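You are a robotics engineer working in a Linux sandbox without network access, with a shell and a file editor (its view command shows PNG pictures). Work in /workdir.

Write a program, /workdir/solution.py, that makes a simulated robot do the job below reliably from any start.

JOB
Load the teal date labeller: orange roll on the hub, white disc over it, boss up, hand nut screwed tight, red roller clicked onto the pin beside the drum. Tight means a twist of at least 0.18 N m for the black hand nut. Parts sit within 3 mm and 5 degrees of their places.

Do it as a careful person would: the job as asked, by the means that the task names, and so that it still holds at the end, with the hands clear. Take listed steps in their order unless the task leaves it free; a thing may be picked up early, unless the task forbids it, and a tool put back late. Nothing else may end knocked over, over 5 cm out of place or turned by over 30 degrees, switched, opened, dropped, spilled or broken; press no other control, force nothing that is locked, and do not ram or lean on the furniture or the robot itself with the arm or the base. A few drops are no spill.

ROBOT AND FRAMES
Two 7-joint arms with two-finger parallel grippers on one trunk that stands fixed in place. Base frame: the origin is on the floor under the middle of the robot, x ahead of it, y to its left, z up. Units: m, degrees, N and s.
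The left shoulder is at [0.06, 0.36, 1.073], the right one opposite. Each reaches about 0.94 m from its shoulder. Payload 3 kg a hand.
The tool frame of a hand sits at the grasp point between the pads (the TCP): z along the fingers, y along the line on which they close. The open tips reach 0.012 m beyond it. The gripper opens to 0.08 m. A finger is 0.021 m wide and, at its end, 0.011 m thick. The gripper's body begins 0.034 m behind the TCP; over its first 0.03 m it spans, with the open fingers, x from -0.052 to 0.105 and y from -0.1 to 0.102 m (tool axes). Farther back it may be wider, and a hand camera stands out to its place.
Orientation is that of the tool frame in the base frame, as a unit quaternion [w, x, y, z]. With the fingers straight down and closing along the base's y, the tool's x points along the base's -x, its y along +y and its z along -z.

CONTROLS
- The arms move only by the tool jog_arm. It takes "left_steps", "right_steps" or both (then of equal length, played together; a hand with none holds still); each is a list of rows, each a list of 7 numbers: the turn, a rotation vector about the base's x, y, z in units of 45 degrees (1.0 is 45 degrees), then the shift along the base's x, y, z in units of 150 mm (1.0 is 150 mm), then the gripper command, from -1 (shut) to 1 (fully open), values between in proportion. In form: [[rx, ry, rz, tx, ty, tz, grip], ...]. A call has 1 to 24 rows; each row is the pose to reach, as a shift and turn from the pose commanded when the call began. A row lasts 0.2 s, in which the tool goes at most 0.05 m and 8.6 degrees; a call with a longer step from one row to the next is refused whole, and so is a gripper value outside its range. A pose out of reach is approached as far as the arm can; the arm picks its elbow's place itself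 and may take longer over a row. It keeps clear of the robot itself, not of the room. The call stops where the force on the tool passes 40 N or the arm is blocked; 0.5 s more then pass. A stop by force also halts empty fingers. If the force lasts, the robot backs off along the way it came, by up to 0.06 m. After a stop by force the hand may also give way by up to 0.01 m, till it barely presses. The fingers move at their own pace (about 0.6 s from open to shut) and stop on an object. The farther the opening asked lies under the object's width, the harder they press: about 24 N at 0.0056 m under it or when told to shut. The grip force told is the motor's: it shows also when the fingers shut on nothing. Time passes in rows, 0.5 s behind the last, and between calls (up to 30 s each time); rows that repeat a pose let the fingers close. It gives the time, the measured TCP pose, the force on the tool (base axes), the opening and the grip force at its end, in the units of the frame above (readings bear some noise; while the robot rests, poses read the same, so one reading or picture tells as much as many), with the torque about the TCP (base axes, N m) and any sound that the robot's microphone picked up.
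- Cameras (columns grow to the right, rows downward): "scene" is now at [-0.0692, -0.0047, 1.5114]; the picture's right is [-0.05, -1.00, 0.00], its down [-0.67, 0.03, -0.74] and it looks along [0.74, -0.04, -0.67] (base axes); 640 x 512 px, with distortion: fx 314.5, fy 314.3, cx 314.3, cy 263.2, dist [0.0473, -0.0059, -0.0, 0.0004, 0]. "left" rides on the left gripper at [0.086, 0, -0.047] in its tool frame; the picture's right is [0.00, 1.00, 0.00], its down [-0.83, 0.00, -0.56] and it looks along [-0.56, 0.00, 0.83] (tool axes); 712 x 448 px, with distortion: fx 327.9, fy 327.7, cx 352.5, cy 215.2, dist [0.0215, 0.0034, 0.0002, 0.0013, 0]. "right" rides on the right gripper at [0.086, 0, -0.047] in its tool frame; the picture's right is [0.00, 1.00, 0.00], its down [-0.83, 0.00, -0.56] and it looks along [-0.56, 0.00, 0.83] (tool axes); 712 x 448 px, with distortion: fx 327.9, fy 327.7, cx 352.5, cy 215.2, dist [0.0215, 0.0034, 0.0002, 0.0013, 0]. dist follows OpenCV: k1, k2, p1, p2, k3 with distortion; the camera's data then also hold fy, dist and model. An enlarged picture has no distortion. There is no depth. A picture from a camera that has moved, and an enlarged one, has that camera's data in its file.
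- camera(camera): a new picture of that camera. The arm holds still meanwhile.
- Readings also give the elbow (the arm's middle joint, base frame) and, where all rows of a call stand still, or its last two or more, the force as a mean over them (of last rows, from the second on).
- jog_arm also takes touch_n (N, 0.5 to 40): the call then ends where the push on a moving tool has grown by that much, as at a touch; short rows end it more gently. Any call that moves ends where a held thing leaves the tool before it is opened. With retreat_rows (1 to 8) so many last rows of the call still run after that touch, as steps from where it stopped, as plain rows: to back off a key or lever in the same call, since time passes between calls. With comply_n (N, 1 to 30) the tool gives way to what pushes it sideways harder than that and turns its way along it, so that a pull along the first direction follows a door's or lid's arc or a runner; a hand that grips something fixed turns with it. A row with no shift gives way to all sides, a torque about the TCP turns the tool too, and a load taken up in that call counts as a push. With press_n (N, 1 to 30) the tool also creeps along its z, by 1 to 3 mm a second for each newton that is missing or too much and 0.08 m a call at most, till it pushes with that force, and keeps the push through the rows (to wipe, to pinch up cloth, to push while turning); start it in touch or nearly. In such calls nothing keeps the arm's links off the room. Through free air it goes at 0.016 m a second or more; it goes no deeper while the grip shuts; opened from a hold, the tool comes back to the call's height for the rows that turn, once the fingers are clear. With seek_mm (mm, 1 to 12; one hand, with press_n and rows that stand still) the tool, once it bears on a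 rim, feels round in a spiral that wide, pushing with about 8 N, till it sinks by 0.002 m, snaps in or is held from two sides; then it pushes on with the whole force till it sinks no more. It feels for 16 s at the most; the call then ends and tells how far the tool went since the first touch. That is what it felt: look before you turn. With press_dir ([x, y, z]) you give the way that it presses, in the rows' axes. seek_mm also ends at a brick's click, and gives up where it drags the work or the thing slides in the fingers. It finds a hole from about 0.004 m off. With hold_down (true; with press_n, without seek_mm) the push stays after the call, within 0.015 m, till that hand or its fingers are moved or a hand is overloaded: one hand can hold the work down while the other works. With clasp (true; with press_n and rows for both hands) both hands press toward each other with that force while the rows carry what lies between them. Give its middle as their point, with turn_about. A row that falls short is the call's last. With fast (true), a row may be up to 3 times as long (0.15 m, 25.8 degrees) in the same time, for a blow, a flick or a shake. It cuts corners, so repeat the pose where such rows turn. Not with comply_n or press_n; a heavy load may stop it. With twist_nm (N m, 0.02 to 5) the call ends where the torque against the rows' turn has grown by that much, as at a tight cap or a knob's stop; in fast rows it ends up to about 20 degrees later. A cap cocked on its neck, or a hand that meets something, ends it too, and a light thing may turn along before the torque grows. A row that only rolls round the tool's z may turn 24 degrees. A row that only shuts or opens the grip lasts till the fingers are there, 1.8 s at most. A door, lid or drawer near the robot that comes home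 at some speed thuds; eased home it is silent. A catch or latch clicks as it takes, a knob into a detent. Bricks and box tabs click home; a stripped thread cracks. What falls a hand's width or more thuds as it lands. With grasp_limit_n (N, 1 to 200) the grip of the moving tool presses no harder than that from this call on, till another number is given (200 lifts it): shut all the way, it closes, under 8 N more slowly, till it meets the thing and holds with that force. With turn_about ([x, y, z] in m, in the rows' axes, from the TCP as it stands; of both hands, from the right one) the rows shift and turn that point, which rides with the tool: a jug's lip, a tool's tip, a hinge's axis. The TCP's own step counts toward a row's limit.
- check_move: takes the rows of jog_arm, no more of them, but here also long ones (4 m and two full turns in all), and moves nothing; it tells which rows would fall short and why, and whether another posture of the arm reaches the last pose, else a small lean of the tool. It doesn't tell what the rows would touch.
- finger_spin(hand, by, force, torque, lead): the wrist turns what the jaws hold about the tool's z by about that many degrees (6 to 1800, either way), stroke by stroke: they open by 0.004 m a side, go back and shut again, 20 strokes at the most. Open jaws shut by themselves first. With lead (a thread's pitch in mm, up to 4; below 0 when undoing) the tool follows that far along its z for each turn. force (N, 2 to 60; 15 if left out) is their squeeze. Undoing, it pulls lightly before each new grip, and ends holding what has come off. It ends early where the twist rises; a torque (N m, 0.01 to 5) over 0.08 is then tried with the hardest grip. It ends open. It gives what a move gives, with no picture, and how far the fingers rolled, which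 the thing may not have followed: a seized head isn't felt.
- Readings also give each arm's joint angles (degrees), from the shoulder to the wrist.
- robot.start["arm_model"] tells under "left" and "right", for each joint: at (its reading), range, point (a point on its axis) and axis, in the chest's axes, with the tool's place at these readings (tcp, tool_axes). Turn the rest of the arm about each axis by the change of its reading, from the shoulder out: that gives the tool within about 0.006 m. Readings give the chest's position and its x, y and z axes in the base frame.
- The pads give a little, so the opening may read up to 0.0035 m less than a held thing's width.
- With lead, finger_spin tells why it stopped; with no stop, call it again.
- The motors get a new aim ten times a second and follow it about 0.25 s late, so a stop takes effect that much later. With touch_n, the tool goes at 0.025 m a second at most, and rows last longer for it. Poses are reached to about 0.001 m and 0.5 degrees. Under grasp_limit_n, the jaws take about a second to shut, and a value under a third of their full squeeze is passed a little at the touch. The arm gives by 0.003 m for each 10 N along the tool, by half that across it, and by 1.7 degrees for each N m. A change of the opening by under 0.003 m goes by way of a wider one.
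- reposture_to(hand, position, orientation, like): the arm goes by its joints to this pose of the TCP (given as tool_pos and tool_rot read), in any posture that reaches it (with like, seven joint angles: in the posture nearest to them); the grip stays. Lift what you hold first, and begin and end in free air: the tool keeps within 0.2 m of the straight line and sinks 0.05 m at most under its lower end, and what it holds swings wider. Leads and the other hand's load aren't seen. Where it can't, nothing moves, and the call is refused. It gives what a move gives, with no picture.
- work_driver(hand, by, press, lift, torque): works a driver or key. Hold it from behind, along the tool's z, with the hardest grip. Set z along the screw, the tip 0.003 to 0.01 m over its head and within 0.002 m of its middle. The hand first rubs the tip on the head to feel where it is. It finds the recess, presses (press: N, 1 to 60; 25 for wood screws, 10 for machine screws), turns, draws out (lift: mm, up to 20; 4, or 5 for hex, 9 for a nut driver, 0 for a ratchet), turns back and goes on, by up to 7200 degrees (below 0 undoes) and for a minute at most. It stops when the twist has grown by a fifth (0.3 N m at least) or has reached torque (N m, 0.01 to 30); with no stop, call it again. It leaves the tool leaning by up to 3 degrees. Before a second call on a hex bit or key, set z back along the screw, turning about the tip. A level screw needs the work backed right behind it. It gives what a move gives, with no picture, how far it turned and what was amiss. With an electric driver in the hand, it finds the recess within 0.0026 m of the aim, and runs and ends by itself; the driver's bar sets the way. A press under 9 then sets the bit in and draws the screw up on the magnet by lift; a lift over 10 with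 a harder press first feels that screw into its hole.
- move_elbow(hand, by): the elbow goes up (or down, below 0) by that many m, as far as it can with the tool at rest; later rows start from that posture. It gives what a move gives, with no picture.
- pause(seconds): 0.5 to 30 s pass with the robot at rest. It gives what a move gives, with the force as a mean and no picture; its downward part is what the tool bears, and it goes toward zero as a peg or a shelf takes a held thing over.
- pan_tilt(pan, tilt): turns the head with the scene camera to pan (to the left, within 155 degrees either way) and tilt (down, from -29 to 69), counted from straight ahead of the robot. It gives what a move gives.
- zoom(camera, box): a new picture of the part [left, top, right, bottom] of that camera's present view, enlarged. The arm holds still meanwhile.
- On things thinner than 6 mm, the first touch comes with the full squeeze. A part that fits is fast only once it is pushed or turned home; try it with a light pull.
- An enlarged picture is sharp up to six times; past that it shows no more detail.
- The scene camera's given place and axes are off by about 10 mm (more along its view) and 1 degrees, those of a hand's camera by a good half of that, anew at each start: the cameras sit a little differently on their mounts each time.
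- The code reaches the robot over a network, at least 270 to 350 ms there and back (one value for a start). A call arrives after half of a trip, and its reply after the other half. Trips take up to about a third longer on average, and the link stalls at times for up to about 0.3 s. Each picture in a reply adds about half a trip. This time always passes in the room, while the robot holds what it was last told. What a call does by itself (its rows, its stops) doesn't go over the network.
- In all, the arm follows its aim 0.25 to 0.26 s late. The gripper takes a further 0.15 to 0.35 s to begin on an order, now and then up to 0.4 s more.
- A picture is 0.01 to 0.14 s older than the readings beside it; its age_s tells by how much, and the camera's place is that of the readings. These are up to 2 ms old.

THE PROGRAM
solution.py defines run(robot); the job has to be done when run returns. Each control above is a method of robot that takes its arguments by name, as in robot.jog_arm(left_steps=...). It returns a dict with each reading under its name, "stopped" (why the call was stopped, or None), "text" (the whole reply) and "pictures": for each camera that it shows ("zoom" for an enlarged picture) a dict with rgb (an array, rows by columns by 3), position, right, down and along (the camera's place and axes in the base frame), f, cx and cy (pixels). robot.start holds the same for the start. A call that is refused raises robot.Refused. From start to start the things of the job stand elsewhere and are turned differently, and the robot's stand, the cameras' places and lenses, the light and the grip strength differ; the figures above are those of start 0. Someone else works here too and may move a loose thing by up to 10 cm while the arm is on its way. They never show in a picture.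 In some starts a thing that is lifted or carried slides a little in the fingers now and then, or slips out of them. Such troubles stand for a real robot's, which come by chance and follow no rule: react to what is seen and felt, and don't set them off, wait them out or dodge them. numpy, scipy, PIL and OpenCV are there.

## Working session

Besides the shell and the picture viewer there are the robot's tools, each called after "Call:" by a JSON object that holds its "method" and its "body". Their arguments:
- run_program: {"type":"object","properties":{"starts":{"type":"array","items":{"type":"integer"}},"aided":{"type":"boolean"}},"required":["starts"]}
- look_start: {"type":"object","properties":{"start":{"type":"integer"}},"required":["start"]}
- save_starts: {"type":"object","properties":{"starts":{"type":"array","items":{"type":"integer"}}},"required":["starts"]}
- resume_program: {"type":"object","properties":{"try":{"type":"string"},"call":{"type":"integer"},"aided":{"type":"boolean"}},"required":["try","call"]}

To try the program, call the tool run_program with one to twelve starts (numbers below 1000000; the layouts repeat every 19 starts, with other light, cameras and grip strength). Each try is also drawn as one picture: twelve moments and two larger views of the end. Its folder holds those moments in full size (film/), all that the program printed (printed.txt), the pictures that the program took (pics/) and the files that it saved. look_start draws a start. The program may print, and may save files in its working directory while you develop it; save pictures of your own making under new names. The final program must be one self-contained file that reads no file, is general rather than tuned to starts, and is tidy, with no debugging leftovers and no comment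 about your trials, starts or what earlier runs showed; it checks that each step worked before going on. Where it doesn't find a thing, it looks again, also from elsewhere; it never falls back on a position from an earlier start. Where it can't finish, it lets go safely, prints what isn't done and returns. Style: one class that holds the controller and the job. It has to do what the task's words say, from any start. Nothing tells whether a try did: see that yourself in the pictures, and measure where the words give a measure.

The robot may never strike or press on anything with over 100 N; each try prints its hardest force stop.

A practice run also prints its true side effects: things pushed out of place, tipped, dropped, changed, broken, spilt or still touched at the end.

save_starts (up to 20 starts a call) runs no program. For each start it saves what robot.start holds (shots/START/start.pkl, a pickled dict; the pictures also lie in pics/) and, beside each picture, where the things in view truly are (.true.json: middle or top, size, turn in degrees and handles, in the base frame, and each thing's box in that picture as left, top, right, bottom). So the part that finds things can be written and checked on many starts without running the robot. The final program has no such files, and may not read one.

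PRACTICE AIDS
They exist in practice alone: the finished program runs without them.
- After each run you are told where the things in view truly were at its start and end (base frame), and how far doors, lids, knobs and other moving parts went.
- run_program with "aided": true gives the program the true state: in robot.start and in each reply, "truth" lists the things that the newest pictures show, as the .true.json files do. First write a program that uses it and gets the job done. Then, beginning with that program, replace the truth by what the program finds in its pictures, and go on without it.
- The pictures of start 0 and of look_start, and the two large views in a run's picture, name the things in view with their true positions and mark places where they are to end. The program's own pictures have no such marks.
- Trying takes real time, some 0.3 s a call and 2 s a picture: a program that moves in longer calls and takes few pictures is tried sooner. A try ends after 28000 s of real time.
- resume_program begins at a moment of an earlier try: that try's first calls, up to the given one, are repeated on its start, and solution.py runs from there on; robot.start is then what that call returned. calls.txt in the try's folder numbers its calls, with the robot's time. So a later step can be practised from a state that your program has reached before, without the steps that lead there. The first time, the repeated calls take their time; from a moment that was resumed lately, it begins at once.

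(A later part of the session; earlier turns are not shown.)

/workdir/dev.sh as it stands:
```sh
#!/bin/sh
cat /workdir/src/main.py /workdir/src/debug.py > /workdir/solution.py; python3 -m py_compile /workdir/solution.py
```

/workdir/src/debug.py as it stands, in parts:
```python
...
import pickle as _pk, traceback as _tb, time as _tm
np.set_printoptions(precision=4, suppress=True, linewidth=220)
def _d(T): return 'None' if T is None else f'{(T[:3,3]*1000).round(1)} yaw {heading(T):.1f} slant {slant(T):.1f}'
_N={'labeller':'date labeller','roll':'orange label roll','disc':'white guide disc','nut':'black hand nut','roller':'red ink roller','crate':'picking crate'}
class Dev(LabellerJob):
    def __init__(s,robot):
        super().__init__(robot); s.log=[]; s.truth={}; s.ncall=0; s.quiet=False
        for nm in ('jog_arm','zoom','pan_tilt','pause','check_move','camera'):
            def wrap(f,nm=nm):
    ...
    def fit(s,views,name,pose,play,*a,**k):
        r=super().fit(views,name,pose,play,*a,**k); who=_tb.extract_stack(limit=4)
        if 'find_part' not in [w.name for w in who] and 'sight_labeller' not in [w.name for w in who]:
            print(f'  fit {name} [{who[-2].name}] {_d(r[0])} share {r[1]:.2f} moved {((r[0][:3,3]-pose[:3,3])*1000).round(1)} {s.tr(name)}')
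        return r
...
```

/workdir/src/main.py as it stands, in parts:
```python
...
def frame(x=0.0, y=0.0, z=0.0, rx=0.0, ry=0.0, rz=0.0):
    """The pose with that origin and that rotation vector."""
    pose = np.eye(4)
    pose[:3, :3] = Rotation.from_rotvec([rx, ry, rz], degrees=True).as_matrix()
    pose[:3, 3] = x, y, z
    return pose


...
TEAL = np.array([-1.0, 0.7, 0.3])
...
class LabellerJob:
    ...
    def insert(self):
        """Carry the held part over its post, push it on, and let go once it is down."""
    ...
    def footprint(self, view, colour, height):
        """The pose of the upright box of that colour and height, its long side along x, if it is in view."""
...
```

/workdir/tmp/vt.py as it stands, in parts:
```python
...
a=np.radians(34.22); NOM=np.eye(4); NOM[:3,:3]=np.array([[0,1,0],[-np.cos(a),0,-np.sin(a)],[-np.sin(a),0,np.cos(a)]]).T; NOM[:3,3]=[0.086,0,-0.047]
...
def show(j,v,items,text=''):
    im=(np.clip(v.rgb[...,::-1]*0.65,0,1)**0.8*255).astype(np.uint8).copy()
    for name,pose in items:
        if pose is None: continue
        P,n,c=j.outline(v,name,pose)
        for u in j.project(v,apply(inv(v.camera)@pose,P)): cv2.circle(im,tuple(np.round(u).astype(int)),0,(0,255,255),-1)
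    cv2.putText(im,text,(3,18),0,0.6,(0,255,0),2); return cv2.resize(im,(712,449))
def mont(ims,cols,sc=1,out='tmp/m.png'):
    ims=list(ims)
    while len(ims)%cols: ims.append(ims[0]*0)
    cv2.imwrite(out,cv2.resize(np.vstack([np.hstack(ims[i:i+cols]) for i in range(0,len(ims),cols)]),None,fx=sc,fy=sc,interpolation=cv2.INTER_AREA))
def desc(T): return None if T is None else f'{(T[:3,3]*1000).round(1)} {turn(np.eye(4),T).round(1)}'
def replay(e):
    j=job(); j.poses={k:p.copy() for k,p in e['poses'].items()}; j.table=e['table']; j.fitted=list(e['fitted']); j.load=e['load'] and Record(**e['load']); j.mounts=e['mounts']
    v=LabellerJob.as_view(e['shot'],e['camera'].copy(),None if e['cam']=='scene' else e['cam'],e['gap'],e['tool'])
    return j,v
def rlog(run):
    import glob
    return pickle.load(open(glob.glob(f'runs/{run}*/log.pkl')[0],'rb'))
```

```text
   c159 t280.9 r n8  at [ 823.  -151.  1070.4] yaw 15 err [-0.1 -0.2 -0.1] 0.3 F[-0.3, 0.2, 0.1] T[0.01, 0.03, 0.02] gap 0.0538 34.1  
   c160 t283.0 r n6  at [ 822.6 -151.3  966. ] yaw 15 err [-0.5 -0.5  1.2] 0.4 F[-0.4, -1.0, -0.1] T[-0.03, 0.02, 0.0] gap 0.0538 34.4  
  LOOK 38 c161 right hover
  fit roll [measure_load] [ 823.4 -151.1  939.8] yaw -12.8 slant 0.9 share 0.85 moved [-0.6 -0.2  0.1] truth [0.824, -0.151, 0.948] yaw -18.0 tilt 1 [0.936, 0.96]
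  LOAD roll change [ 0.6 -0.  -0.2] [ 0.1 -0.6  0. ] now [ 3.  0. 26.]
  fit labeller [follow_labeller] [ 791.  -119.7  850.5] yaw 138.3 slant 0.0 share 0.42 moved [0.4 1.1 0. ] truth [0.791, -0.121, 0.887] yaw 139.0 tilt 0 [0.85, 0.924]
   c162 t285.6 r n6  at [ 822.5 -150.  1068.5] yaw 15 err [-0.1  1.3 -2. ] 0.1 F[-0.1, 0.9, 0.0] T[-0.01, 0.0, 0.02] gap 0.0443 0.1  
Trying to put the roll on the hub: the roll slipped out of the fingers.
   c163 t287.4 r n2  at [ 822.5 -149.9 1069.2] yaw 15 err [0.  0.1 0.7] 0.0 F[-0.4, -0.3, 0.1] T[0.0, 0.01, 0.02] gap 0.08 0.0  {'heard': 'thud'}
   c164 t289.9 r n4  at [ 677.9 -157.3 1070.4] yaw 18 err [ 1.3  0.8 -0.1] 0.3 F[0.5, -0.7, 0.7] T[0.02, -0.02, -0.01] gap 0.08 0.1  
  LOOK 39 c165 right look_from_above
  fit labeller [follow_labeller] [ 790.4 -121.   850.5] yaw 138.5 slant 0.0 share 0.68 moved [-0.2 -0.2  0. ] truth [0.791, -0.121, 0.887] yaw 139.0 tilt 0 [0.85, 0.924]
  find roll [ 871.8 -146.   850.6] yaw -0.0 slant 0.0 truth [0.821, -0.153, 0.901] yaw -20.0 tilt 22 [0.876, 0.925]
  find disc [802.7 120.  850.5] yaw -0.0 slant 0.0 truth [0.803, 0.121, 0.858] yaw -170.0 tilt 0 [0.85, 0.866]
  find nut [ 631.1 -233.2  850.5] yaw 12.9 slant 0.0 truth [0.632, -0.233, 0.858] yaw 59.0 tilt 0 [0.85, 0.867]
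  find roller [ 748.3 -261.5  850.4] yaw -0.0 slant 0.0 truth [0.749, -0.261, 0.87] yaw 41.0 tilt 0 [0.85, 0.89]
Trying to put the roll on the hub: no hand can get at the roll.
   c166 t294.1 r n10  at [ 400.  -370.1 1200.8] yaw 0 err [ 0.  -0.1  0.8] 0.4 F[0.8, -0.1, 0.2] T[-0.02, 0.02, -0.03] gap 0.08 0.0  
Done: clear the hands.
Not done: put the roll on the hub; put the disc over the roll; put the nut on the stud; screw the nut tight; click the roller onto its pin
real 336 cpu 25 calls 166 sim 294.1

start 6: the program ran to its end; ended at 270 s after 151 calls; force stops 0; side effects: none; picture: runs/014_start6/film.png
truly, at the start (base frame, m): date labeller middle [0.644, -0.068, 0.887], turned 86.0 degrees; orange label roll middle [0.568, 0.119, 0.861], turned 34.0 degrees; white guide disc middle [0.764, -0.033, 0.858], turned 71.0 degrees; black hand nut middle [0.548, -0.071, 0.858], turned 170.0 degrees; red ink roller middle [0.776, -0.109, 0.87], turned -10.0 degrees; bench scale tare button middle [0.789, 0.225, 0.869], slid to -0.0 (shut 0.0, open 0.002); scale power switch middle [0.789, 0.338, 0.872], turned to -9.0 degrees (shut -9.0, open 9.0); bench scale middle [0.875, 0.28, 0.859], turned -90.0 degrees; goods-in card middle [0.855, 0.095, 0.85], turned -87.0 degrees
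truly, at the end (base frame, m): date labeller middle [0.666, -0.159, 0.887], turned 86.0 degrees; orange label roll middle [0.652, -0.084, 0.9], turned 16.0 degrees; white guide disc middle [0.764, -0.033, 0.858], turned 71.0 degrees; black hand nut middle [0.548, -0.071, 0.858], turned 170.0 degrees; red ink roller middle [0.776, -0.109, 0.87], turned -10.0 degrees
truly, parts that move: bench scale tare button slides from 0 (shut) to 2 (open) mm: -0 at the start, -0 to -0 on the way, -0 at the end; scale power switch turns from -9 (shut) to 9 (open) degrees: -9 at the start, -9 to -9 on the way, -9 at the end; ink pad lid turns from 0 (shut) to 175 (open) degrees: -0 at the start, -0 to -0 on the way, -0 at the end
0.4] 0.8 F[-0.2, 0.8, 0.1] T[0.02, 0.0, 0.01] gap 0.0801 0.0  
  LOOK 44 c146 right look_from_above
  fit labeller [follow_labeller] [ 669.1 -159.7  849.8] yaw 85.4 slant 0.0 share 0.69 moved [ 1.5 -2.1  0. ] truth [0.666, -0.159, 0.887] yaw 86.0 tilt 0 [0.85, 0.924]
  find roll None truth [0.652, -0.084, 0.9] yaw 16.0 tilt 38 [0.867, 0.932]
  find disc None truth [0.764, -0.033, 0.858] yaw 71.0 tilt 0 [0.85, 0.866]
  find nut [548.7 -71.7 849.8] yaw 33.7 slant 0.0 truth [0.548, -0.071, 0.858] yaw 170.0 tilt 0 [0.85, 0.867]
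  find roller [ 781.7 -109.5  849.9] yaw -0.0 slant 0.0 truth [0.776, -0.109, 0.87] yaw -10.0 tilt 0 [0.85, 0.89]
   c147 t260.1 r n9  at [ 679.   -75.5 1070.3] yaw -44 err [-0.2 -1.1  0.5] 0.8 F[-0.2, -0.2, 0.5] T[0.02, 0.0, 0.0] gap 0.0801 0.0  
  LOOK 45 c148 right look_from_above
  fit labeller [follow_labeller] [ 666.1 -159.7  849.8] yaw 85.4 slant 0.0 share 0.71 moved [-3. -0.  0.] truth [0.666, -0.159, 0.887] yaw 86.0 tilt 0 [0.85, 0.924]
  find roll None truth [0.652, -0.084, 0.9] yaw 16.0 tilt 38 [0.867, 0.932]
  find disc [763.9 -34.2 849.7] yaw -0.0 slant 0.0 truth [0.764, -0.033, 0.858] yaw 71.0 tilt 0 [0.85, 0.866]
  find nut None truth [0.548, -0.071, 0.858] yaw 170.0 tilt 0 [0.85, 0.867]
  find roller [ 776.2 -109.8  849.8] yaw -0.0 slant 0.0 truth [0.776, -0.109, 0.87] yaw -10.0 tilt 0 [0.85, 0.89]
   c149 t265.8 r n17  at [ 735.7 -275.2 1070. ] yaw 77 err [-0.7 -1.   0.2] 0.6 F[0.9, 0.8, -0.9] T[-0.05, 0.0, -0.02] gap 0.0801 0.0  
  LOOK 46 c150 right look_from_above
  fit labeller [follow_labeller] [ 666.3 -158.   849.8] yaw 85.9 slant 0.0 share 0.80 moved [0.2 1.6 0. ] truth [0.666, -0.159, 0.887] yaw 86.0 tilt 0 [0.85, 0.924]
  find roll None truth [0.652, -0.084, 0.9] yaw 16.0 tilt 38 [0.867, 0.932]
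  find disc [763.9 -30.8 849.9] yaw -0.0 slant 0.0 truth [0.764, -0.033, 0.858] yaw 71.0 tilt 0 [0.85, 0.866]
  find nut [546.9 -69.1 849.7] yaw 34.6 slant 0.0 truth [0.548, -0.071, 0.858] yaw 170.0 tilt 0 [0.85, 0.867]
  find roller [ 776.6 -106.5  849.7] yaw -0.0 slant 0.0 truth [0.776, -0.109, 0.87] yaw -10.0 tilt 0 [0.85, 0.89]
Trying to put the roll on the hub: the roll is not to be seen.
   c151 t270.1 r n11  at [ 402.7 -370.1 1199. ] yaw -1 err [ 2.7 -0.1 -1. ] 0.9 F[0.4, 1.1, -0.3] T[0.03, 0.0, -0.02] gap 0.0801 0.1  
Done: clear the hands.
Not done: put the roll on the hub; put the disc over the roll; put the nut on the stud; screw the nut tight; click the roller onto its pin
real 298 cpu 29 calls 151 sim 270.1

start 7: the program ran to its end; ended at 149 s after 74 calls; force stops 0; side effects: none; picture: runs/014_start7/film.png
truly, at the start (base frame, m): date labeller middle [0.641, 0.039, 0.887], turned 103.0 degrees; orange label roll middle [0.611, 0.33, 0.861], turned 52.0 degrees; white guide disc middle [0.744, 0.229, 0.858], turned -142.0 degrees; black hand nut middle [0.582, -0.111, 0.858], turned -107.0 degrees; red ink roller middle [0.508, -0.01, 0.87], turned 147.0 degrees; bench scale tare button middle [0.739, 0.375, 0.869], slid to -0.0 (shut 0.0, open 0.002); scale power switch middle [0.739, 0.488, 0.872], turned to -9.0 degrees (shut -9.0, open 9.0); goods-in card middle [0.832, 0.268, 0.85], turned -87.0 degrees; bench scale middle [0.825, 0.43, 0.859], turned -90.0 degrees
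truly, at the end (base frame, m): date labeller middle [0.641, 0.039, 0.887], turned 103.0 degrees; orange label roll middle [0.611, 0.33, 0.861], turned 52.0 degrees; white guide disc middle [0.744, 0.229, 0.858], turned -142.0 degrees; black hand nut middle [0.582, -0.111, 0.858], turned -107.0 degrees; red ink roller middle [0.508, -0.01, 0.87], turned 147.0 degrees
truly, parts that move: bench scale tare button slides from 0 (shut) to 2 (open) mm: -0 at the start, -0 to -0 on the way, -0 at the end; scale power switch turns from -9 (shut) to 9 (open) degrees: -9 at the start, -9 to -9 on the way, -9 at the end; ink pad lid turns from 0 (shut) to 175 (open) degrees: -0 at the start, -0 to -0 on the way, -0 at the end
 0 err [-0.2  0.9  0.6] 0.4 F[0.0, 0.1, -0.2] T[0.05, -0.04, -0.02] gap 0.0799 0.2  
  LOOK 24 c51 scene find_from_head
   c52 t104.6 l n9  at [ 539.1  102.7 1069.6] yaw -28 err [ 1.   0.1 -0.4] 0.3 F[0.2, 1.3, -0.4] T[-0.1, 0.04, 0.01] gap 0.0799 0.1  
  LOOK 25 c53 left look_from_above
   c54 t108.3 l n10  at [ 569.5   82.3 1070.3] yaw -99 err [-0.1 -1.3  0.3] 0.5 F[-0.2, -0.4, -0.8] T[0.0, -0.03, 0.02] gap 0.0799 0.1  
  LOOK 26 c55 left look_from_above
   c56 t112.5 l n13  at [ 447.9   81.6 1069.9] yaw -28 err [-0.5  0.4 -0.1] 0.3 F[0.5, -0.4, -0.5] T[0.02, 0.03, -0.03] gap 0.0799 0.0  
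  LOOK 27 c57 left look_from_above
   c58 t116.6 l n13  at [ 589.2   75.7 1070.4] yaw 42 err [-0.1  0.7  0.4] 0.2 F[-0.3, 0.6, -0.3] T[-0.02, 0.0, 0.02] gap 0.0799 0.0  
  LOOK 28 c59 left look_from_above
   c60 t120.6 l n12  at [ 639.   104.3 1069.6] yaw -29 err [ 0.8  0.1 -0.4] 0.1 F[-0.2, 0.0, 0.1] T[0.03, -0.04, -0.04] gap 0.0799 0.2  
  LOOK 29 c61 left look_from_above
Trying to survey the table: the left camera does not see the labeller well.
   c62 t124.5 l n11  at [ 399.8  399.6 1199.1] yaw 0 err [-0.2 -0.4 -0.9] 0.4 F[-0.2, -1.3, 0.0] T[0.07, -0.01, 0.01] gap 0.0799 0.1  
  LOOK 30 c63 scene find_from_head
   c64 t127.8 l n9  at [ 538.5  102.8 1069.8] yaw -28 err [ 0.4  0.3 -0.2] 0.5 F[0.4, 0.5, 1.1] T[-0.05, -0.01, 0.02] gap 0.0799 0.1  
  LOOK 31 c65 left look_from_above
   c66 t131.4 l n10  at [ 568.9   82.9 1071.6] yaw -98 err [-0.8 -0.6  1.6] 0.4 F[-0.4, 0.6, -0.3] T[0.0, 0.01, 0.01] gap 0.0799 0.1  
  LOOK 32 c67 left look_from_above
   c68 t135.8 l n13  at [ 448.4   81.5 1069.4] yaw -28 err [ 0.   0.2 -0.6] 0.8 F[-0.3, 0.2, -0.1] T[0.0, 0.02, 0.02] gap 0.0799 0.1  
  LOOK 33 c69 left look_from_above
   c70 t140.0 l n13  at [ 589.8   74.3 1071.1] yaw 41 err [ 0.6 -0.9  1.1] 0.4 F[0.0, 0.4, 0.6] T[-0.03, 0.02, 0.02] gap 0.0799 0.0  
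  LOOK 34 c71 left look_from_above
   c72 t144.2 l n12  at [ 638.5  105.1 1069.1] yaw -29 err [ 0.3  0.5 -0.9] 0.3 F[-0.3, 0.7, -0.1] T[-0.02, 0.0, -0.01] gap 0.0799 0.1  
  LOOK 35 c73 left look_from_above
Trying to survey the table: the left camera does not see the labeller well.
   c74 t148.8 l n11  at [ 399.9  399.3 1199.1] yaw 0 err [-0.1 -0.7 -0.9] 0.3 F[-1.3, -0.1, -0.4] T[-0.02, -0.02, -0.05] gap 0.0799 0.1  
Done: clear the hands.
Not done: survey the table; put the roll on the hub; put the disc over the roll; put the nut on the stud; screw the nut tight; click the roller onto its pin
real 173 cpu 5 calls 74 sim 148.8

start 8: the program ran to its end; ended at 140 s after 84 calls; force stops 0; side effects: dl roll is still touched; picture: runs/014_start8/film.png
truly, at the start (base frame, m): date labeller middle [0.669, -0.025, 0.887], turned -96.0 degrees; orange label roll middle [0.686, 0.144, 0.861], turned -50.0 degrees; white guide disc middle [0.788, 0.051, 0.858], turned -85.0 degrees; black hand nut middle [0.645, -0.169, 0.858], turned 6.0 degrees; red ink roller middle [0.779, -0.047, 0.87], turned -13.0 degrees
truly, at the end (base frame, m): date labeller middle [0.669, -0.025, 0.887], turned -96.0 degrees; orange label roll middle [0.674, 0.021, 0.947], turned -50.0 degrees; white guide disc middle [0.788, 0.051, 0.858], turned -85.0 degrees; black hand nut middle [0.645, -0.169, 0.858], turned 6.0 degrees; red ink roller middle [0.779, -0.047, 0.87], turned -13.0 degrees; goods-in card middle [0.905, 0.195, 0.85], turned -87.0 degrees; bench scale tare button middle [0.839, 0.325, 0.869], slid to -0.0 (shut 0.0, open 0.002); picking crate middle [1.075, -0.045, 0.935], turned 0.0 degrees; ink pad lid middle [1.063, 0.195, 0.866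], turned to -0.0 degrees (shut 0.0, open 175.0); red ink pad middle [1.066, 0.195, 0.857], turned -90.0 degrees; bench scale middle [0.925, 0.38, 0.859], turned -90.0 degrees
truly, parts that move: bench scale tare button slides from 0 (shut) to 2 (open) mm: -0 at the start, -0 to -0 on the way, -0 at the end; ink pad lid turns from 0 (shut) to 175 (open) degrees: -0 at the start, -0 to -0 on the way, -0 at the end; scale power switch turns from -9 (shut) to 9 (open) degrees: -9 at the start, -9 to -9 on the way, -9 at the end
 -0.9] T[0.01, 0.03, 0.0] gap 0.0553 30.5  
  LOOK 20 c78 left hover
  fit roll [measure_load] [675.3  18.1 937.4] yaw -0.3 slant 0.3 share 0.91 moved [ 0.2 -0.1 -0. ] truth [0.675, 0.018, 0.947] yaw -50.0 tilt 0 [0.936, 0.958]
  LOAD roll change [-0.2 -0.   0. ] [ 0.1 -0.1  0. ] now [-0.  -0.4 20.1]
  fit labeller [follow_labeller] [669.7 -25.9 850.5] yaw -96.0 slant 0.0 share 0.70 moved [0.1 0.2 0. ] truth [0.669, -0.025, 0.887] yaw -96.0 tilt 0 [0.85, 0.924]
   c79 t133.1 l n1  at [675.   18.9 946.6] yaw -29 err [ 0.4 -0.2 -1. ] 0.6 F[0.8, -1.1, 0.1] T[0.02, -0.02, -0.02] gap 0.0553 31.0  
   c80 t134.2 l n1  at [674.9  19.4 947.9] yaw -29 err [0.3 0.3 0.3] 0.2 F[-0.5, 0.1, -1.4] T[0.01, 0.01, 0.0] gap 0.0553 31.4  
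   c81 t136.0 l n5 {'touch_n': 4} at [674.4  19.5 940.5] yaw -29 err [-0.2  0.4  0.9] 0.2 F[-0.4, 0.4, -2.0] T[-0.01, 0.01, 0.01] gap 0.0553 30.5  
   c82 t137.3 l n2 {'press_n': 10, 'press_dir': [0, 0, -1], 'comply_n': 2} at [674.4  19.6 931.5] yaw -29 err [ 0.   0.1 -9. ] 0.0 F[0.1, -0.4, 0.2] T[-0.04, -0.04, 0.02] gap 0.0553 31.2  
  LOOK 21 c83 left insert
  fit roll [measure_load] [673.9  19.5 911.4] yaw -0.3 slant 0.4 share 0.91 moved [-0.2  0.1  0. ] truth [0.674, 0.02, 0.922] yaw -50.0 tilt 0 [0.911, 0.933]
  LOAD roll change [ 0.2  0.  -0. ] [-0.   0.2  0. ] now [ 0.2 -0.3 20.1]
The roll has not gone home; lifting it again.
   c84 t139.7 l n1 {'touch_n': 8} at [674.4  20.7 956.9] yaw -29 err [0.  1.1 0.3] 0.1 F[0.1, 0.5, -0.5] T[0.0, -0.03, 0.0] gap 0.0553 30.4  
Trying to put the roll on the hub: the roll does not go onto its post.
Trying to put the roll on the hub: there is no free place for the roll.
Trying to put the roll on the hub: there is no free place for the roll.
Trying to put the roll on the hub: there is no free place for the roll.
Trying to put the roll on the hub: there is no free place for the roll.
Trying to put the roll on the hub: there is no free place for the roll.
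Trying to clear the hands: there is no free place for the roll.
Trying to clear the hands: there is no free place for the roll.
Trying to clear the hands: there is no free place for the roll.
Trying to clear the hands: there is no free place for the roll.
Trying to clear the hands: there is no free place for the roll.
Trying to clear the hands: there is no free place for the roll.
Not done: put the roll on the hub; put the disc over the roll; put the nut on the stud; screw the nut tight; click the roller onto its pin
real 172 cpu 7 calls 84 sim 139.7

start 9: the program ran to its end; ended at 225 s after 145 calls; force stops 0; side effects: dl roll is still touched; picture: runs/014_start9/film.png
truly, at the start (base frame, m): date labeller middle [0.66, 0.038, 0.887], turned -165.0 degrees; orange label roll middle [0.637, 0.2, 0.861], turned -48.0 degrees; white guide disc middle [0.739, 0.233, 0.858], turned -142.0 degrees; black hand nut middle [0.571, -0.113, 0.858], turned 84.0 degrees; red ink roller middle [0.797, -0.033, 0.87], turned 33.0 degrees
truly, at the end (base frame, m): date labeller middle [0.66, 0.038, 0.887], turned -165.0 degrees; orange label roll middle [0.704, 0.049, 0.947], turned -69.0 degrees; white guide disc middle [0.739, 0.233, 0.858], turned -142.0 degrees; black hand nut middle [0.571, -0.113, 0.858], turned 84.0 degrees; red ink roller middle [0.797, -0.033, 0.87], turned 33.0 degrees; goods-in card middle [0.905, 0.245, 0.85], turned -87.0 degrees; bench scale tare button middle [0.839, 0.375, 0.869], slid to -0.0 (shut 0.0, open 0.002); picking crate middle [1.075, 0.005, 0.935], turned 0.0 degrees; ink pad lid middle [1.063, 0.245, 0.866], turned to -0.0 degrees (shut 0.0, open 175.0); red ink pad middle [1.066, 0.245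, 0.857], turned -90.0 degrees
truly, parts that move: bench scale tare button slides from 0 (shut) to 2 (open) mm: -0 at the start, -0 to -0 on the way, -0 at the end; ink pad lid turns from 0 (shut) to 175 (open) degrees: -0 at the start, -0 to -0 on the way, -0 at the end; scale power switch turns from -9 (shut) to 9 (open) degrees: -9 at the start, -9 to -9 on the way, -9 at the end
0, 0.01, 0.03] gap 0.0549 37.4  
  LOOK 33 c138 left hover
  fit roll [measure_load] [702.9  49.2 936.3] yaw 2.0 slant 0.2 share 0.93 moved [ 0.2 -0.1 -0.1] truth [0.704, 0.048, 0.947] yaw -69.0 tilt 1 [0.935, 0.958]
  LOAD roll change [-0.2 -0.   0.1] [ 0.1 -0.   0. ] now [-0.9  0.  20.3]
  fit labeller [follow_labeller] [659.6  37.8 850.6] yaw -165.2 slant 0.0 share 0.85 moved [-0.4  0.2  0. ] truth [0.66, 0.038, 0.887] yaw -165.0 tilt 0 [0.85, 0.924]
   c139 t217.0 l n1  at [702.9  49.1 948.7] yaw -26 err [ 0.4 -0.4  0.8] 0.5 F[0.3, 0.5, -0.7] T[0.02, -0.01, 0.01] gap 0.0549 37.4  
   c140 t218.0 l n1  at [702.9  49.7 947.5] yaw -26 err [ 0.4  0.2 -0.4] 0.4 F[-0.4, 0.9, -0.3] T[0.01, 0.0, -0.03] gap 0.0549 37.0  
   c141 t219.1 l n1  at [702.1  49.6 947.9] yaw -26 err [-0.4  0.1 -0. ] 0.3 F[-0.5, 0.5, -0.5] T[0.03, -0.03, 0.0] gap 0.0549 37.3  
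   c142 t220.8 l n4 {'touch_n': 4} at [701.9  49.5 940. ] yaw -26 err [-0.6  0.   0.1] 0.4 F[-0.4, -0.5, -0.2] T[0.02, -0.02, -0.02] gap 0.0549 37.2  
   c143 t222.1 l n2 {'press_n': 10, 'press_dir': [0, 0, -1], 'comply_n': 2} at [701.9  49.9 931.9] yaw -26 err [ 0.   0.4 -8.1] 0.1 F[-0.3, 0.2, 0.1] T[-0.01, -0.01, 0.0] gap 0.0549 37.0  
  LOOK 34 c144 left insert
  fit roll [measure_load] [702.3  49.9 911.7] yaw 2.1 slant 0.3 share 0.90 moved [-0.2  0.1  0.1] truth [0.703, 0.049, 0.922] yaw -69.0 tilt 1 [0.91, 0.934]
  LOAD roll change [ 0.2  0.  -0.1] [-0.2  0.  -0. ] now [-0.7  0.1 20.2]
The roll has not gone home; lifting it again.
   c145 t224.5 l n1 {'touch_n': 8} at [702.4  49.6 956.8] yaw -26 err [ 0.5 -0.3  0. ] 0.0 F[-0.1, 1.3, -0.1] T[-0.03, 0.03, -0.05] gap 0.0549 37.1  
Trying to put the roll on the hub: the roll does not go onto its post.
Trying to put the roll on the hub: there is no free place for the roll.
Trying to put the roll on the hub: there is no free place for the roll.
Trying to put the roll on the hub: there is no free place for the roll.
Trying to clear the hands: there is no free place for the roll.
Trying to clear the hands: there is no free place for the roll.
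Trying to clear the hands: there is no free place for the roll.
Trying to clear the hands: there is no free place for the roll.
Trying to clear the hands: there is no free place for the roll.
Trying to clear the hands: there is no free place for the roll.
Not done: put the roll on the hub; put the disc over the roll; put the nut on the stud; screw the nut tight; click the roller onto its pin
real 259 cpu 14 calls 145 sim 224.5

start 10: the program ran to its end; ended at 146 s after 92 calls; force stops 0; side effects: dl roll is still touched; picture: runs/014_start10/film.png
truly, at the start (base frame, m): date labeller middle [0.551, -0.069, 0.887], turned -87.0 degrees; orange label roll middle [0.528, 0.103, 0.861], turned -37.0 degrees; white guide disc middle [0.672, -0.036, 0.858], turned 80.0 degrees; black hand nut middle [0.445, -0.057, 0.858], turned 146.0 degrees; red ink roller middle [0.638, -0.257, 0.87], turned 176.0 degrees; bench scale tare button middle [0.689, 0.225, 0.869], slid to -0.0 (shut 0.0, open 0.002); goods-in card middle [0.755, 0.095, 0.85], turned -87.0 degrees; scale power switch middle [0.689, 0.338, 0.872], turned to -9.0 degrees (shut -9.0, open 9.0); bench scale middle [0.775, 0.28, 0.859], turned -90.0 degrees
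truly, at the end (base frame, m): date labeller middle [0.551, -0.069, 0.887], turned -87.0 degrees; orange label roll middle [0.551, -0.023, 0.946], turned -47.0 degrees; white guide disc middle [0.672, -0.036, 0.858], turned 80.0 degrees; black hand nut middle [0.445, -0.057, 0.858], turned 146.0 degrees; red ink roller middle [0.638, -0.257, 0.87], turned 176.0 degrees; goods-in card middle [0.755, 0.095, 0.85], turned -87.0 degrees; bench scale tare button middle [0.689, 0.225, 0.869], slid to -0.0 (shut 0.0, open 0.002); bench scale middle [0.775, 0.28, 0.859], turned -90.0 degrees; ink pad lid middle [0.913, 0.095, 0.866], turned to -0.0 degrees (shut 0.0, open 175.0); red ink pad middle [0.916, 0.095, 0.857], turned -90.0 degrees; scale power switch middle [0.689, 0.338, 0.872], turned to -9.0 degrees (shut -9.0, open 9.0); picking crate middle [0.925, -0.145, 0.935], turned 0.0 degrees
truly, parts that move: bench scale tare button slides from 0 (shut) to 2 (open) mm: -0 at the start, -0 to -0 on the way, -0 at the end; scale power switch turns from -9 (shut) to 9 (open) degrees: -9 at the start, -9 to -9 on the way, -9 at the end; ink pad lid turns from 0 (shut) to 175 (open) degrees: -0 at the start, -0 to -0 on the way, -0 at the end
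0.1  0. ] truth [0.551, -0.069, 0.887] yaw -87.0 tilt 0 [0.85, 0.924]
   c84 t136.4 l n1  at [550.4 -25.3 948.6] yaw -38 err [ 0.8 -0.5 -0.1] 0.3 F[0.3, 0.3, -0.9] T[0.0, 0.0, 0.03] gap 0.0543 24.5  
   c85 t137.5 l n1  at [549.7 -24.3 949.3] yaw -38 err [0.1 0.5 0.6] 0.2 F[0.7, -0.1, -0.3] T[-0.01, 0.01, 0.01] gap 0.0543 24.6  
   c86 t138.5 l n1  at [549.7 -24.2 949.4] yaw -38 err [0.1 0.6 0.7] 0.2 F[-1.2, 0.9, -0.4] T[0.01, 0.01, -0.02] gap 0.0543 25.0  
   c87 t139.6 l n1  at [548.8 -25.5 947.9] yaw -38 err [-0.8 -0.7 -0.8] 0.4 F[0.5, 0.8, -0.4] T[-0.01, 0.02, 0.01] gap 0.0543 25.1  
   c88 t140.6 l n1  at [549.5 -24.4 948.4] yaw -38 err [-0.1  0.4 -0.3] 0.1 F[-0.8, -0.8, 0.0] T[0.0, -0.01, 0.02] gap 0.0543 24.9  
   c89 t142.3 l n4 {'touch_n': 4} at [549.2 -23.4 940.6] yaw -38 err [-0.4  1.4 -0.1] 0.2 F[0.4, -0.4, -1.7] T[0.01, 0.01, 0.01] gap 0.0543 24.3  
   c90 t143.6 l n2 {'press_n': 10, 'press_dir': [0, 0, -1], 'comply_n': 2} at [549.5 -23.6 932.4] yaw -38 err [ 0.3 -0.2 -8.2] 0.0 F[0.0, 0.3, -1.2] T[0.0, -0.04, 0.0] gap 0.0543 24.2  
  LOOK 21 c91 left insert
  fit roll [measure_load] [548.8 -23.3 911.1] yaw -9.5 slant 0.3 share 0.94 moved [-0.1  0.1  0. ] truth [0.549, -0.023, 0.921] yaw -47.0 tilt 0 [0.91, 0.933]
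  LOAD roll change [ 0.1  0.  -0. ] [-0.1 -0.  -0. ] now [ 0.7 -0.2 21.3]
The roll has not gone home; lifting it again.
   c92 t146.0 l n1 {'touch_n': 8} at [551.1 -23.3 957. ] yaw -38 err [ 1.6  0.3 -0.7] 0.0 F[0.2, 0.4, -0.2] T[0.0, -0.01, 0.01] gap 0.0543 25.0  
Trying to put the roll on the hub: the roll does not go onto its post.
Trying to put the roll on the hub: there is no free place for the roll.
Trying to put the roll on the hub: there is no free place for the roll.
Trying to put the roll on the hub: there is no free place for the roll.
Trying to put the roll on the hub: there is no free place for the roll.
Trying to put the roll on the hub: there is no free place for the roll.
Trying to clear the hands: there is no free place for the roll.
Trying to clear the hands: there is no free place for the roll.
Trying to clear the hands: there is no free place for the roll.
Trying to clear the hands: there is no free place for the roll.
Trying to clear the hands: there is no free place for the roll.
Trying to clear the hands: there is no free place for the roll.
Not done: put the roll on the hub; put the disc over the roll; put the nut on the stud; screw the nut tight; click the roller onto its pin
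real 189 cpu 7 calls 92 sim 146.0

start 11: the program ran to its end; ended at 107 s after 67 calls; force stops 0; side effects: dl roll is still touched; picture: runs/014_start11/film.png
truly, at the start (base frame, m): date labeller middle [0.731, 0.002, 0.887], turned -147.0 degrees; orange label roll middle [0.659, 0.188, 0.861], turned 155.0 degrees; white guide disc middle [0.77, 0.218, 0.858], turned -100.0 degrees; black hand nut middle [0.658, -0.134, 0.858], turned -67.0 degrees; red ink roller middle [0.81, -0.129, 0.87], turned -148.0 degrees
truly, at the end (base frame, m): date labeller middle [0.731, 0.002, 0.887], turned -147.0 degrees; orange label roll middle [0.769, 0.026, 0.947], turned 146.0 degrees; white guide disc middle [0.77, 0.218, 0.858], turned -100.0 degrees; black hand nut middle [0.658, -0.134, 0.858], turned -67.0 degrees; red ink roller middle [0.81, -0.129, 0.87], turned -148.0 degrees; goods-in card middle [0.955, 0.195, 0.85], turned -87.0 degrees; bench scale tare button middle [0.889, 0.325, 0.869], slid to -0.0 (shut 0.0, open 0.002); picking crate middle [1.125, -0.045, 0.935], turned 0.0 degrees; ink pad lid middle [1.113, 0.195, 0.866], turned to -0.0 degrees (shut 0.0, open 175.0); red ink pad middle [1.116, 0.195, 0.857], turned -90.0 degrees; bench scale middle [0.975, 0.38, 0.859], turned -90.0 degrees
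truly, parts that move: bench scale tare button slides from 0 (shut) to 2 (open) mm: -0 at the start, -0 to -0 on the way, -0 at the end; scale power switch turns from -9 (shut) to 9 (open) degrees: -9 at the start, -9 to -9 on the way, -9 at the end; ink pad lid turns from 0 (shut) to 175 (open) degrees: -0 at the start, -0 to -0 on the way, -0 at the end
 0.4 share 0.84 moved [ 0. -0.  0.] truth [0.769, 0.026, 0.947] yaw 146.0 tilt 0 [0.935, 0.958]
  LOAD roll change [-0. -0. -0.] [ 0.   0.1 -0. ] now [ 3.2  0.3 20.3]
  fit labeller [follow_labeller] [731.    1.7 850. ] yaw -147.4 slant 0.0 share 0.76 moved [ 0.2 -0.4  0. ] truth [0.731, 0.002, 0.887] yaw -147.0 tilt 0 [0.85, 0.924]
   c61 t99.1 l n1  at [769.4  24.8 947. ] yaw -25 err [ 0.  -0.5 -0.5] 0.5 F[0.1, -0.1, -0.3] T[-0.04, -0.02, -0.02] gap 0.0545 29.6  
   c62 t100.2 l n1  at [770.1  25.4 947.4] yaw -25 err [ 0.7  0.1 -0.1] 0.1 F[-0.3, 0.5, -0.8] T[-0.02, 0.01, 0.01] gap 0.0545 29.7  
   c63 t101.3 l n1  at [769.2  25.4 947.5] yaw -25 err [-0.2  0.1 -0. ] 0.2 F[0.1, 0.6, -0.8] T[0.0, 0.01, 0.05] gap 0.0545 29.8  
   c64 t103.0 l n4 {'touch_n': 4} at [769.3  25.5 940.1] yaw -25 err [-0.1  0.2  0.6] 0.1 F[-0.7, -0.7, -1.7] T[0.0, -0.01, -0.04] gap 0.0545 29.6  
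   c65 t104.3 l n2 {'press_n': 10, 'press_dir': [0, 0, -1], 'comply_n': 2} at [769.3  25.4 930.9] yaw -25 err [ 0.  -0.1 -9.2] 0.0 F[-0.5, -0.2, -0.2] T[0.0, 0.03, 0.01] gap 0.0548 30.0  
  LOOK 21 c66 left insert
  fit roll [measure_load] [768.8  26.1 910.4] yaw -9.0 slant 0.2 share 0.87 moved [-0.  0. -0.] truth [0.769, 0.025, 0.922] yaw 146.0 tilt 0 [0.91, 0.933]
  LOAD roll change [0. 0. 0.] [ 0.  -0.1  0. ] now [ 3.2  0.3 20.3]
The roll has not gone home; lifting it again.
   c67 t106.7 l n1 {'touch_n': 8} at [768.7  25.8 957.1] yaw -25 err [-0.6  0.4  0.6] 0.5 F[0.2, 0.0, -0.5] T[0.0, 0.01, 0.02] gap 0.0548 29.9  
Trying to put the roll on the hub: the roll does not go onto its post.
Trying to put the roll on the hub: there is no free place for the roll.
Trying to put the roll on the hub: there is no free place for the roll.
Trying to put the roll on the hub: there is no free place for the roll.
Trying to put the roll on the hub: there is no free place for the roll.
Trying to put the roll on the hub: there is no free place for the roll.
Trying to clear the hands: there is no free place for the roll.
Trying to clear the hands: there is no free place for the roll.
Trying to clear the hands: there is no free place for the roll.
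Trying to clear the hands: there is no free place for the roll.
Trying to clear the hands: there is no free place for the roll.
Trying to clear the hands: there is no free place for the roll.
Not done: put the roll on the hub; put the disc over the roll; put the nut on the stud; screw the nut tight; click the roller onto its pin
real 138 cpu 6 calls 67 sim 106.7
```

```bash
cd /workdir && python3 - <<'E'
p='/workdir/src/debug.py'; s=open(p).read()
s=s.replace("np.set_printoptions(precision=4, suppress=True, linewidth=220)\n","""np.set_printoptions(precision=4, suppress=True, linewidth=220)
import builtins as _bi
_F=open('debug.txt','w')
def print(*a):
    _bi.print(*a,file=_F,flush=True)
    if str(a[0]).startswith(('Not done','The labeller is loaded','CRASH')): _bi.print(*a)
""")
open(p,'w').write(s)
E
cat > tmp/lg.sh <<'E'
#!/bin/sh
# usage: lg.sh run from to
f=$(ls runs/$1*/debug.txt 2>/dev/null || ls runs/$1*/printed.txt)
sed -n "$2,$3p" $f | sed -e 's/ T\[[^]]*\]//' -e 's/stopped in row \([0-9]*\) (\w* hand):/STOP \1/' -e "s/'press_dir': \[0, 0, -1\]//" | cut -c1-${4:-190}
E
chmod +x tmp/lg.sh
cat > tmp/s7.py <<'E'
import sys; sys.path.insert(0,'tmp')
from vt import *
log=rlog(sys.argv[1]); ims=[]
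for i in map(int,sys.argv[2:]):
    j,v=replay(log[i]); rough=j.footprint(v,TEAL,0.024)
    fits=[j.fit([v],'labeller',rough@frame(rz=h),(0.01,0.01,0.015,1,1,5),(0.012,0.008,0.004,0.002,0.001)) for h in (0,180)] if rough is not None else []
    print(i,desc(rough),[(desc(p),round(s,2)) for p,s in fits])
    ims.append(show(j,v,[('labeller',max(fits,key=lambda f:f[1])[0])] if fits else [],str(i)))
mont(ims,3,0.85)
E
python3 tmp/s7.py 014_start7 0 1 2 3 4 5
```

```text
0 [626.1  55.1 850. ] [  0.   0. 103.] [('[630.2  53.8 837.9] [  0.4  -0.  103.3]', np.float64(0.52)), ('[626.4  61.3 854.1] [ -0.2  -0.1 -76. ]', np.float64(0.18))]
1 [652.3  39.9 850. ] [  0.    0.  102.6] [('[648.   38.1 855.5] [ -0.1   1.1 102.5]', np.float64(0.54)), ('[648.5  37.3 854.9] [ -0.6   0.1 -77.2]', np.float64(0.47))]
2 [648.  36. 850.] [  0.    0.  103.3] [('[644.1  43.7 866.3] [ -0.5   0.2 103.2]', np.float64(0.94)), ('[644.2  43.6 866.3] [ -0.1  -0.5 -76.8]', np.float64(0.54))]
3 [664.   44.9 850. ] [  0.    0.  102.5] [('[665.5  36.8 846. ] [ -0.1   2.8 101.3]', np.float64(0.5)), ('[672.7  39.8 839.4] [ -0.7   0.2 -77.2]', np.float64(0.42))]
4 [643.3  40.7 850. ] [  0.    0.  103.4] [('[634.3  37.3 865.4] [  0.4   0.1 103.4]', np.float64(0.92)), ('[634.3  37.2 865.4] [  0.2   0.5 -76.5]', np.float64(0.45))]
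5 [645.   36.2 850. ] [  0.    0.  103.1] [('[641.9  40.9 866.2] [ -0.3  -0.1 103.1]', np.float64(0.92)), ('[642.   40.7 866.1] [  0.2  -0.3 -76.9]', np.float64(0.56))]
```

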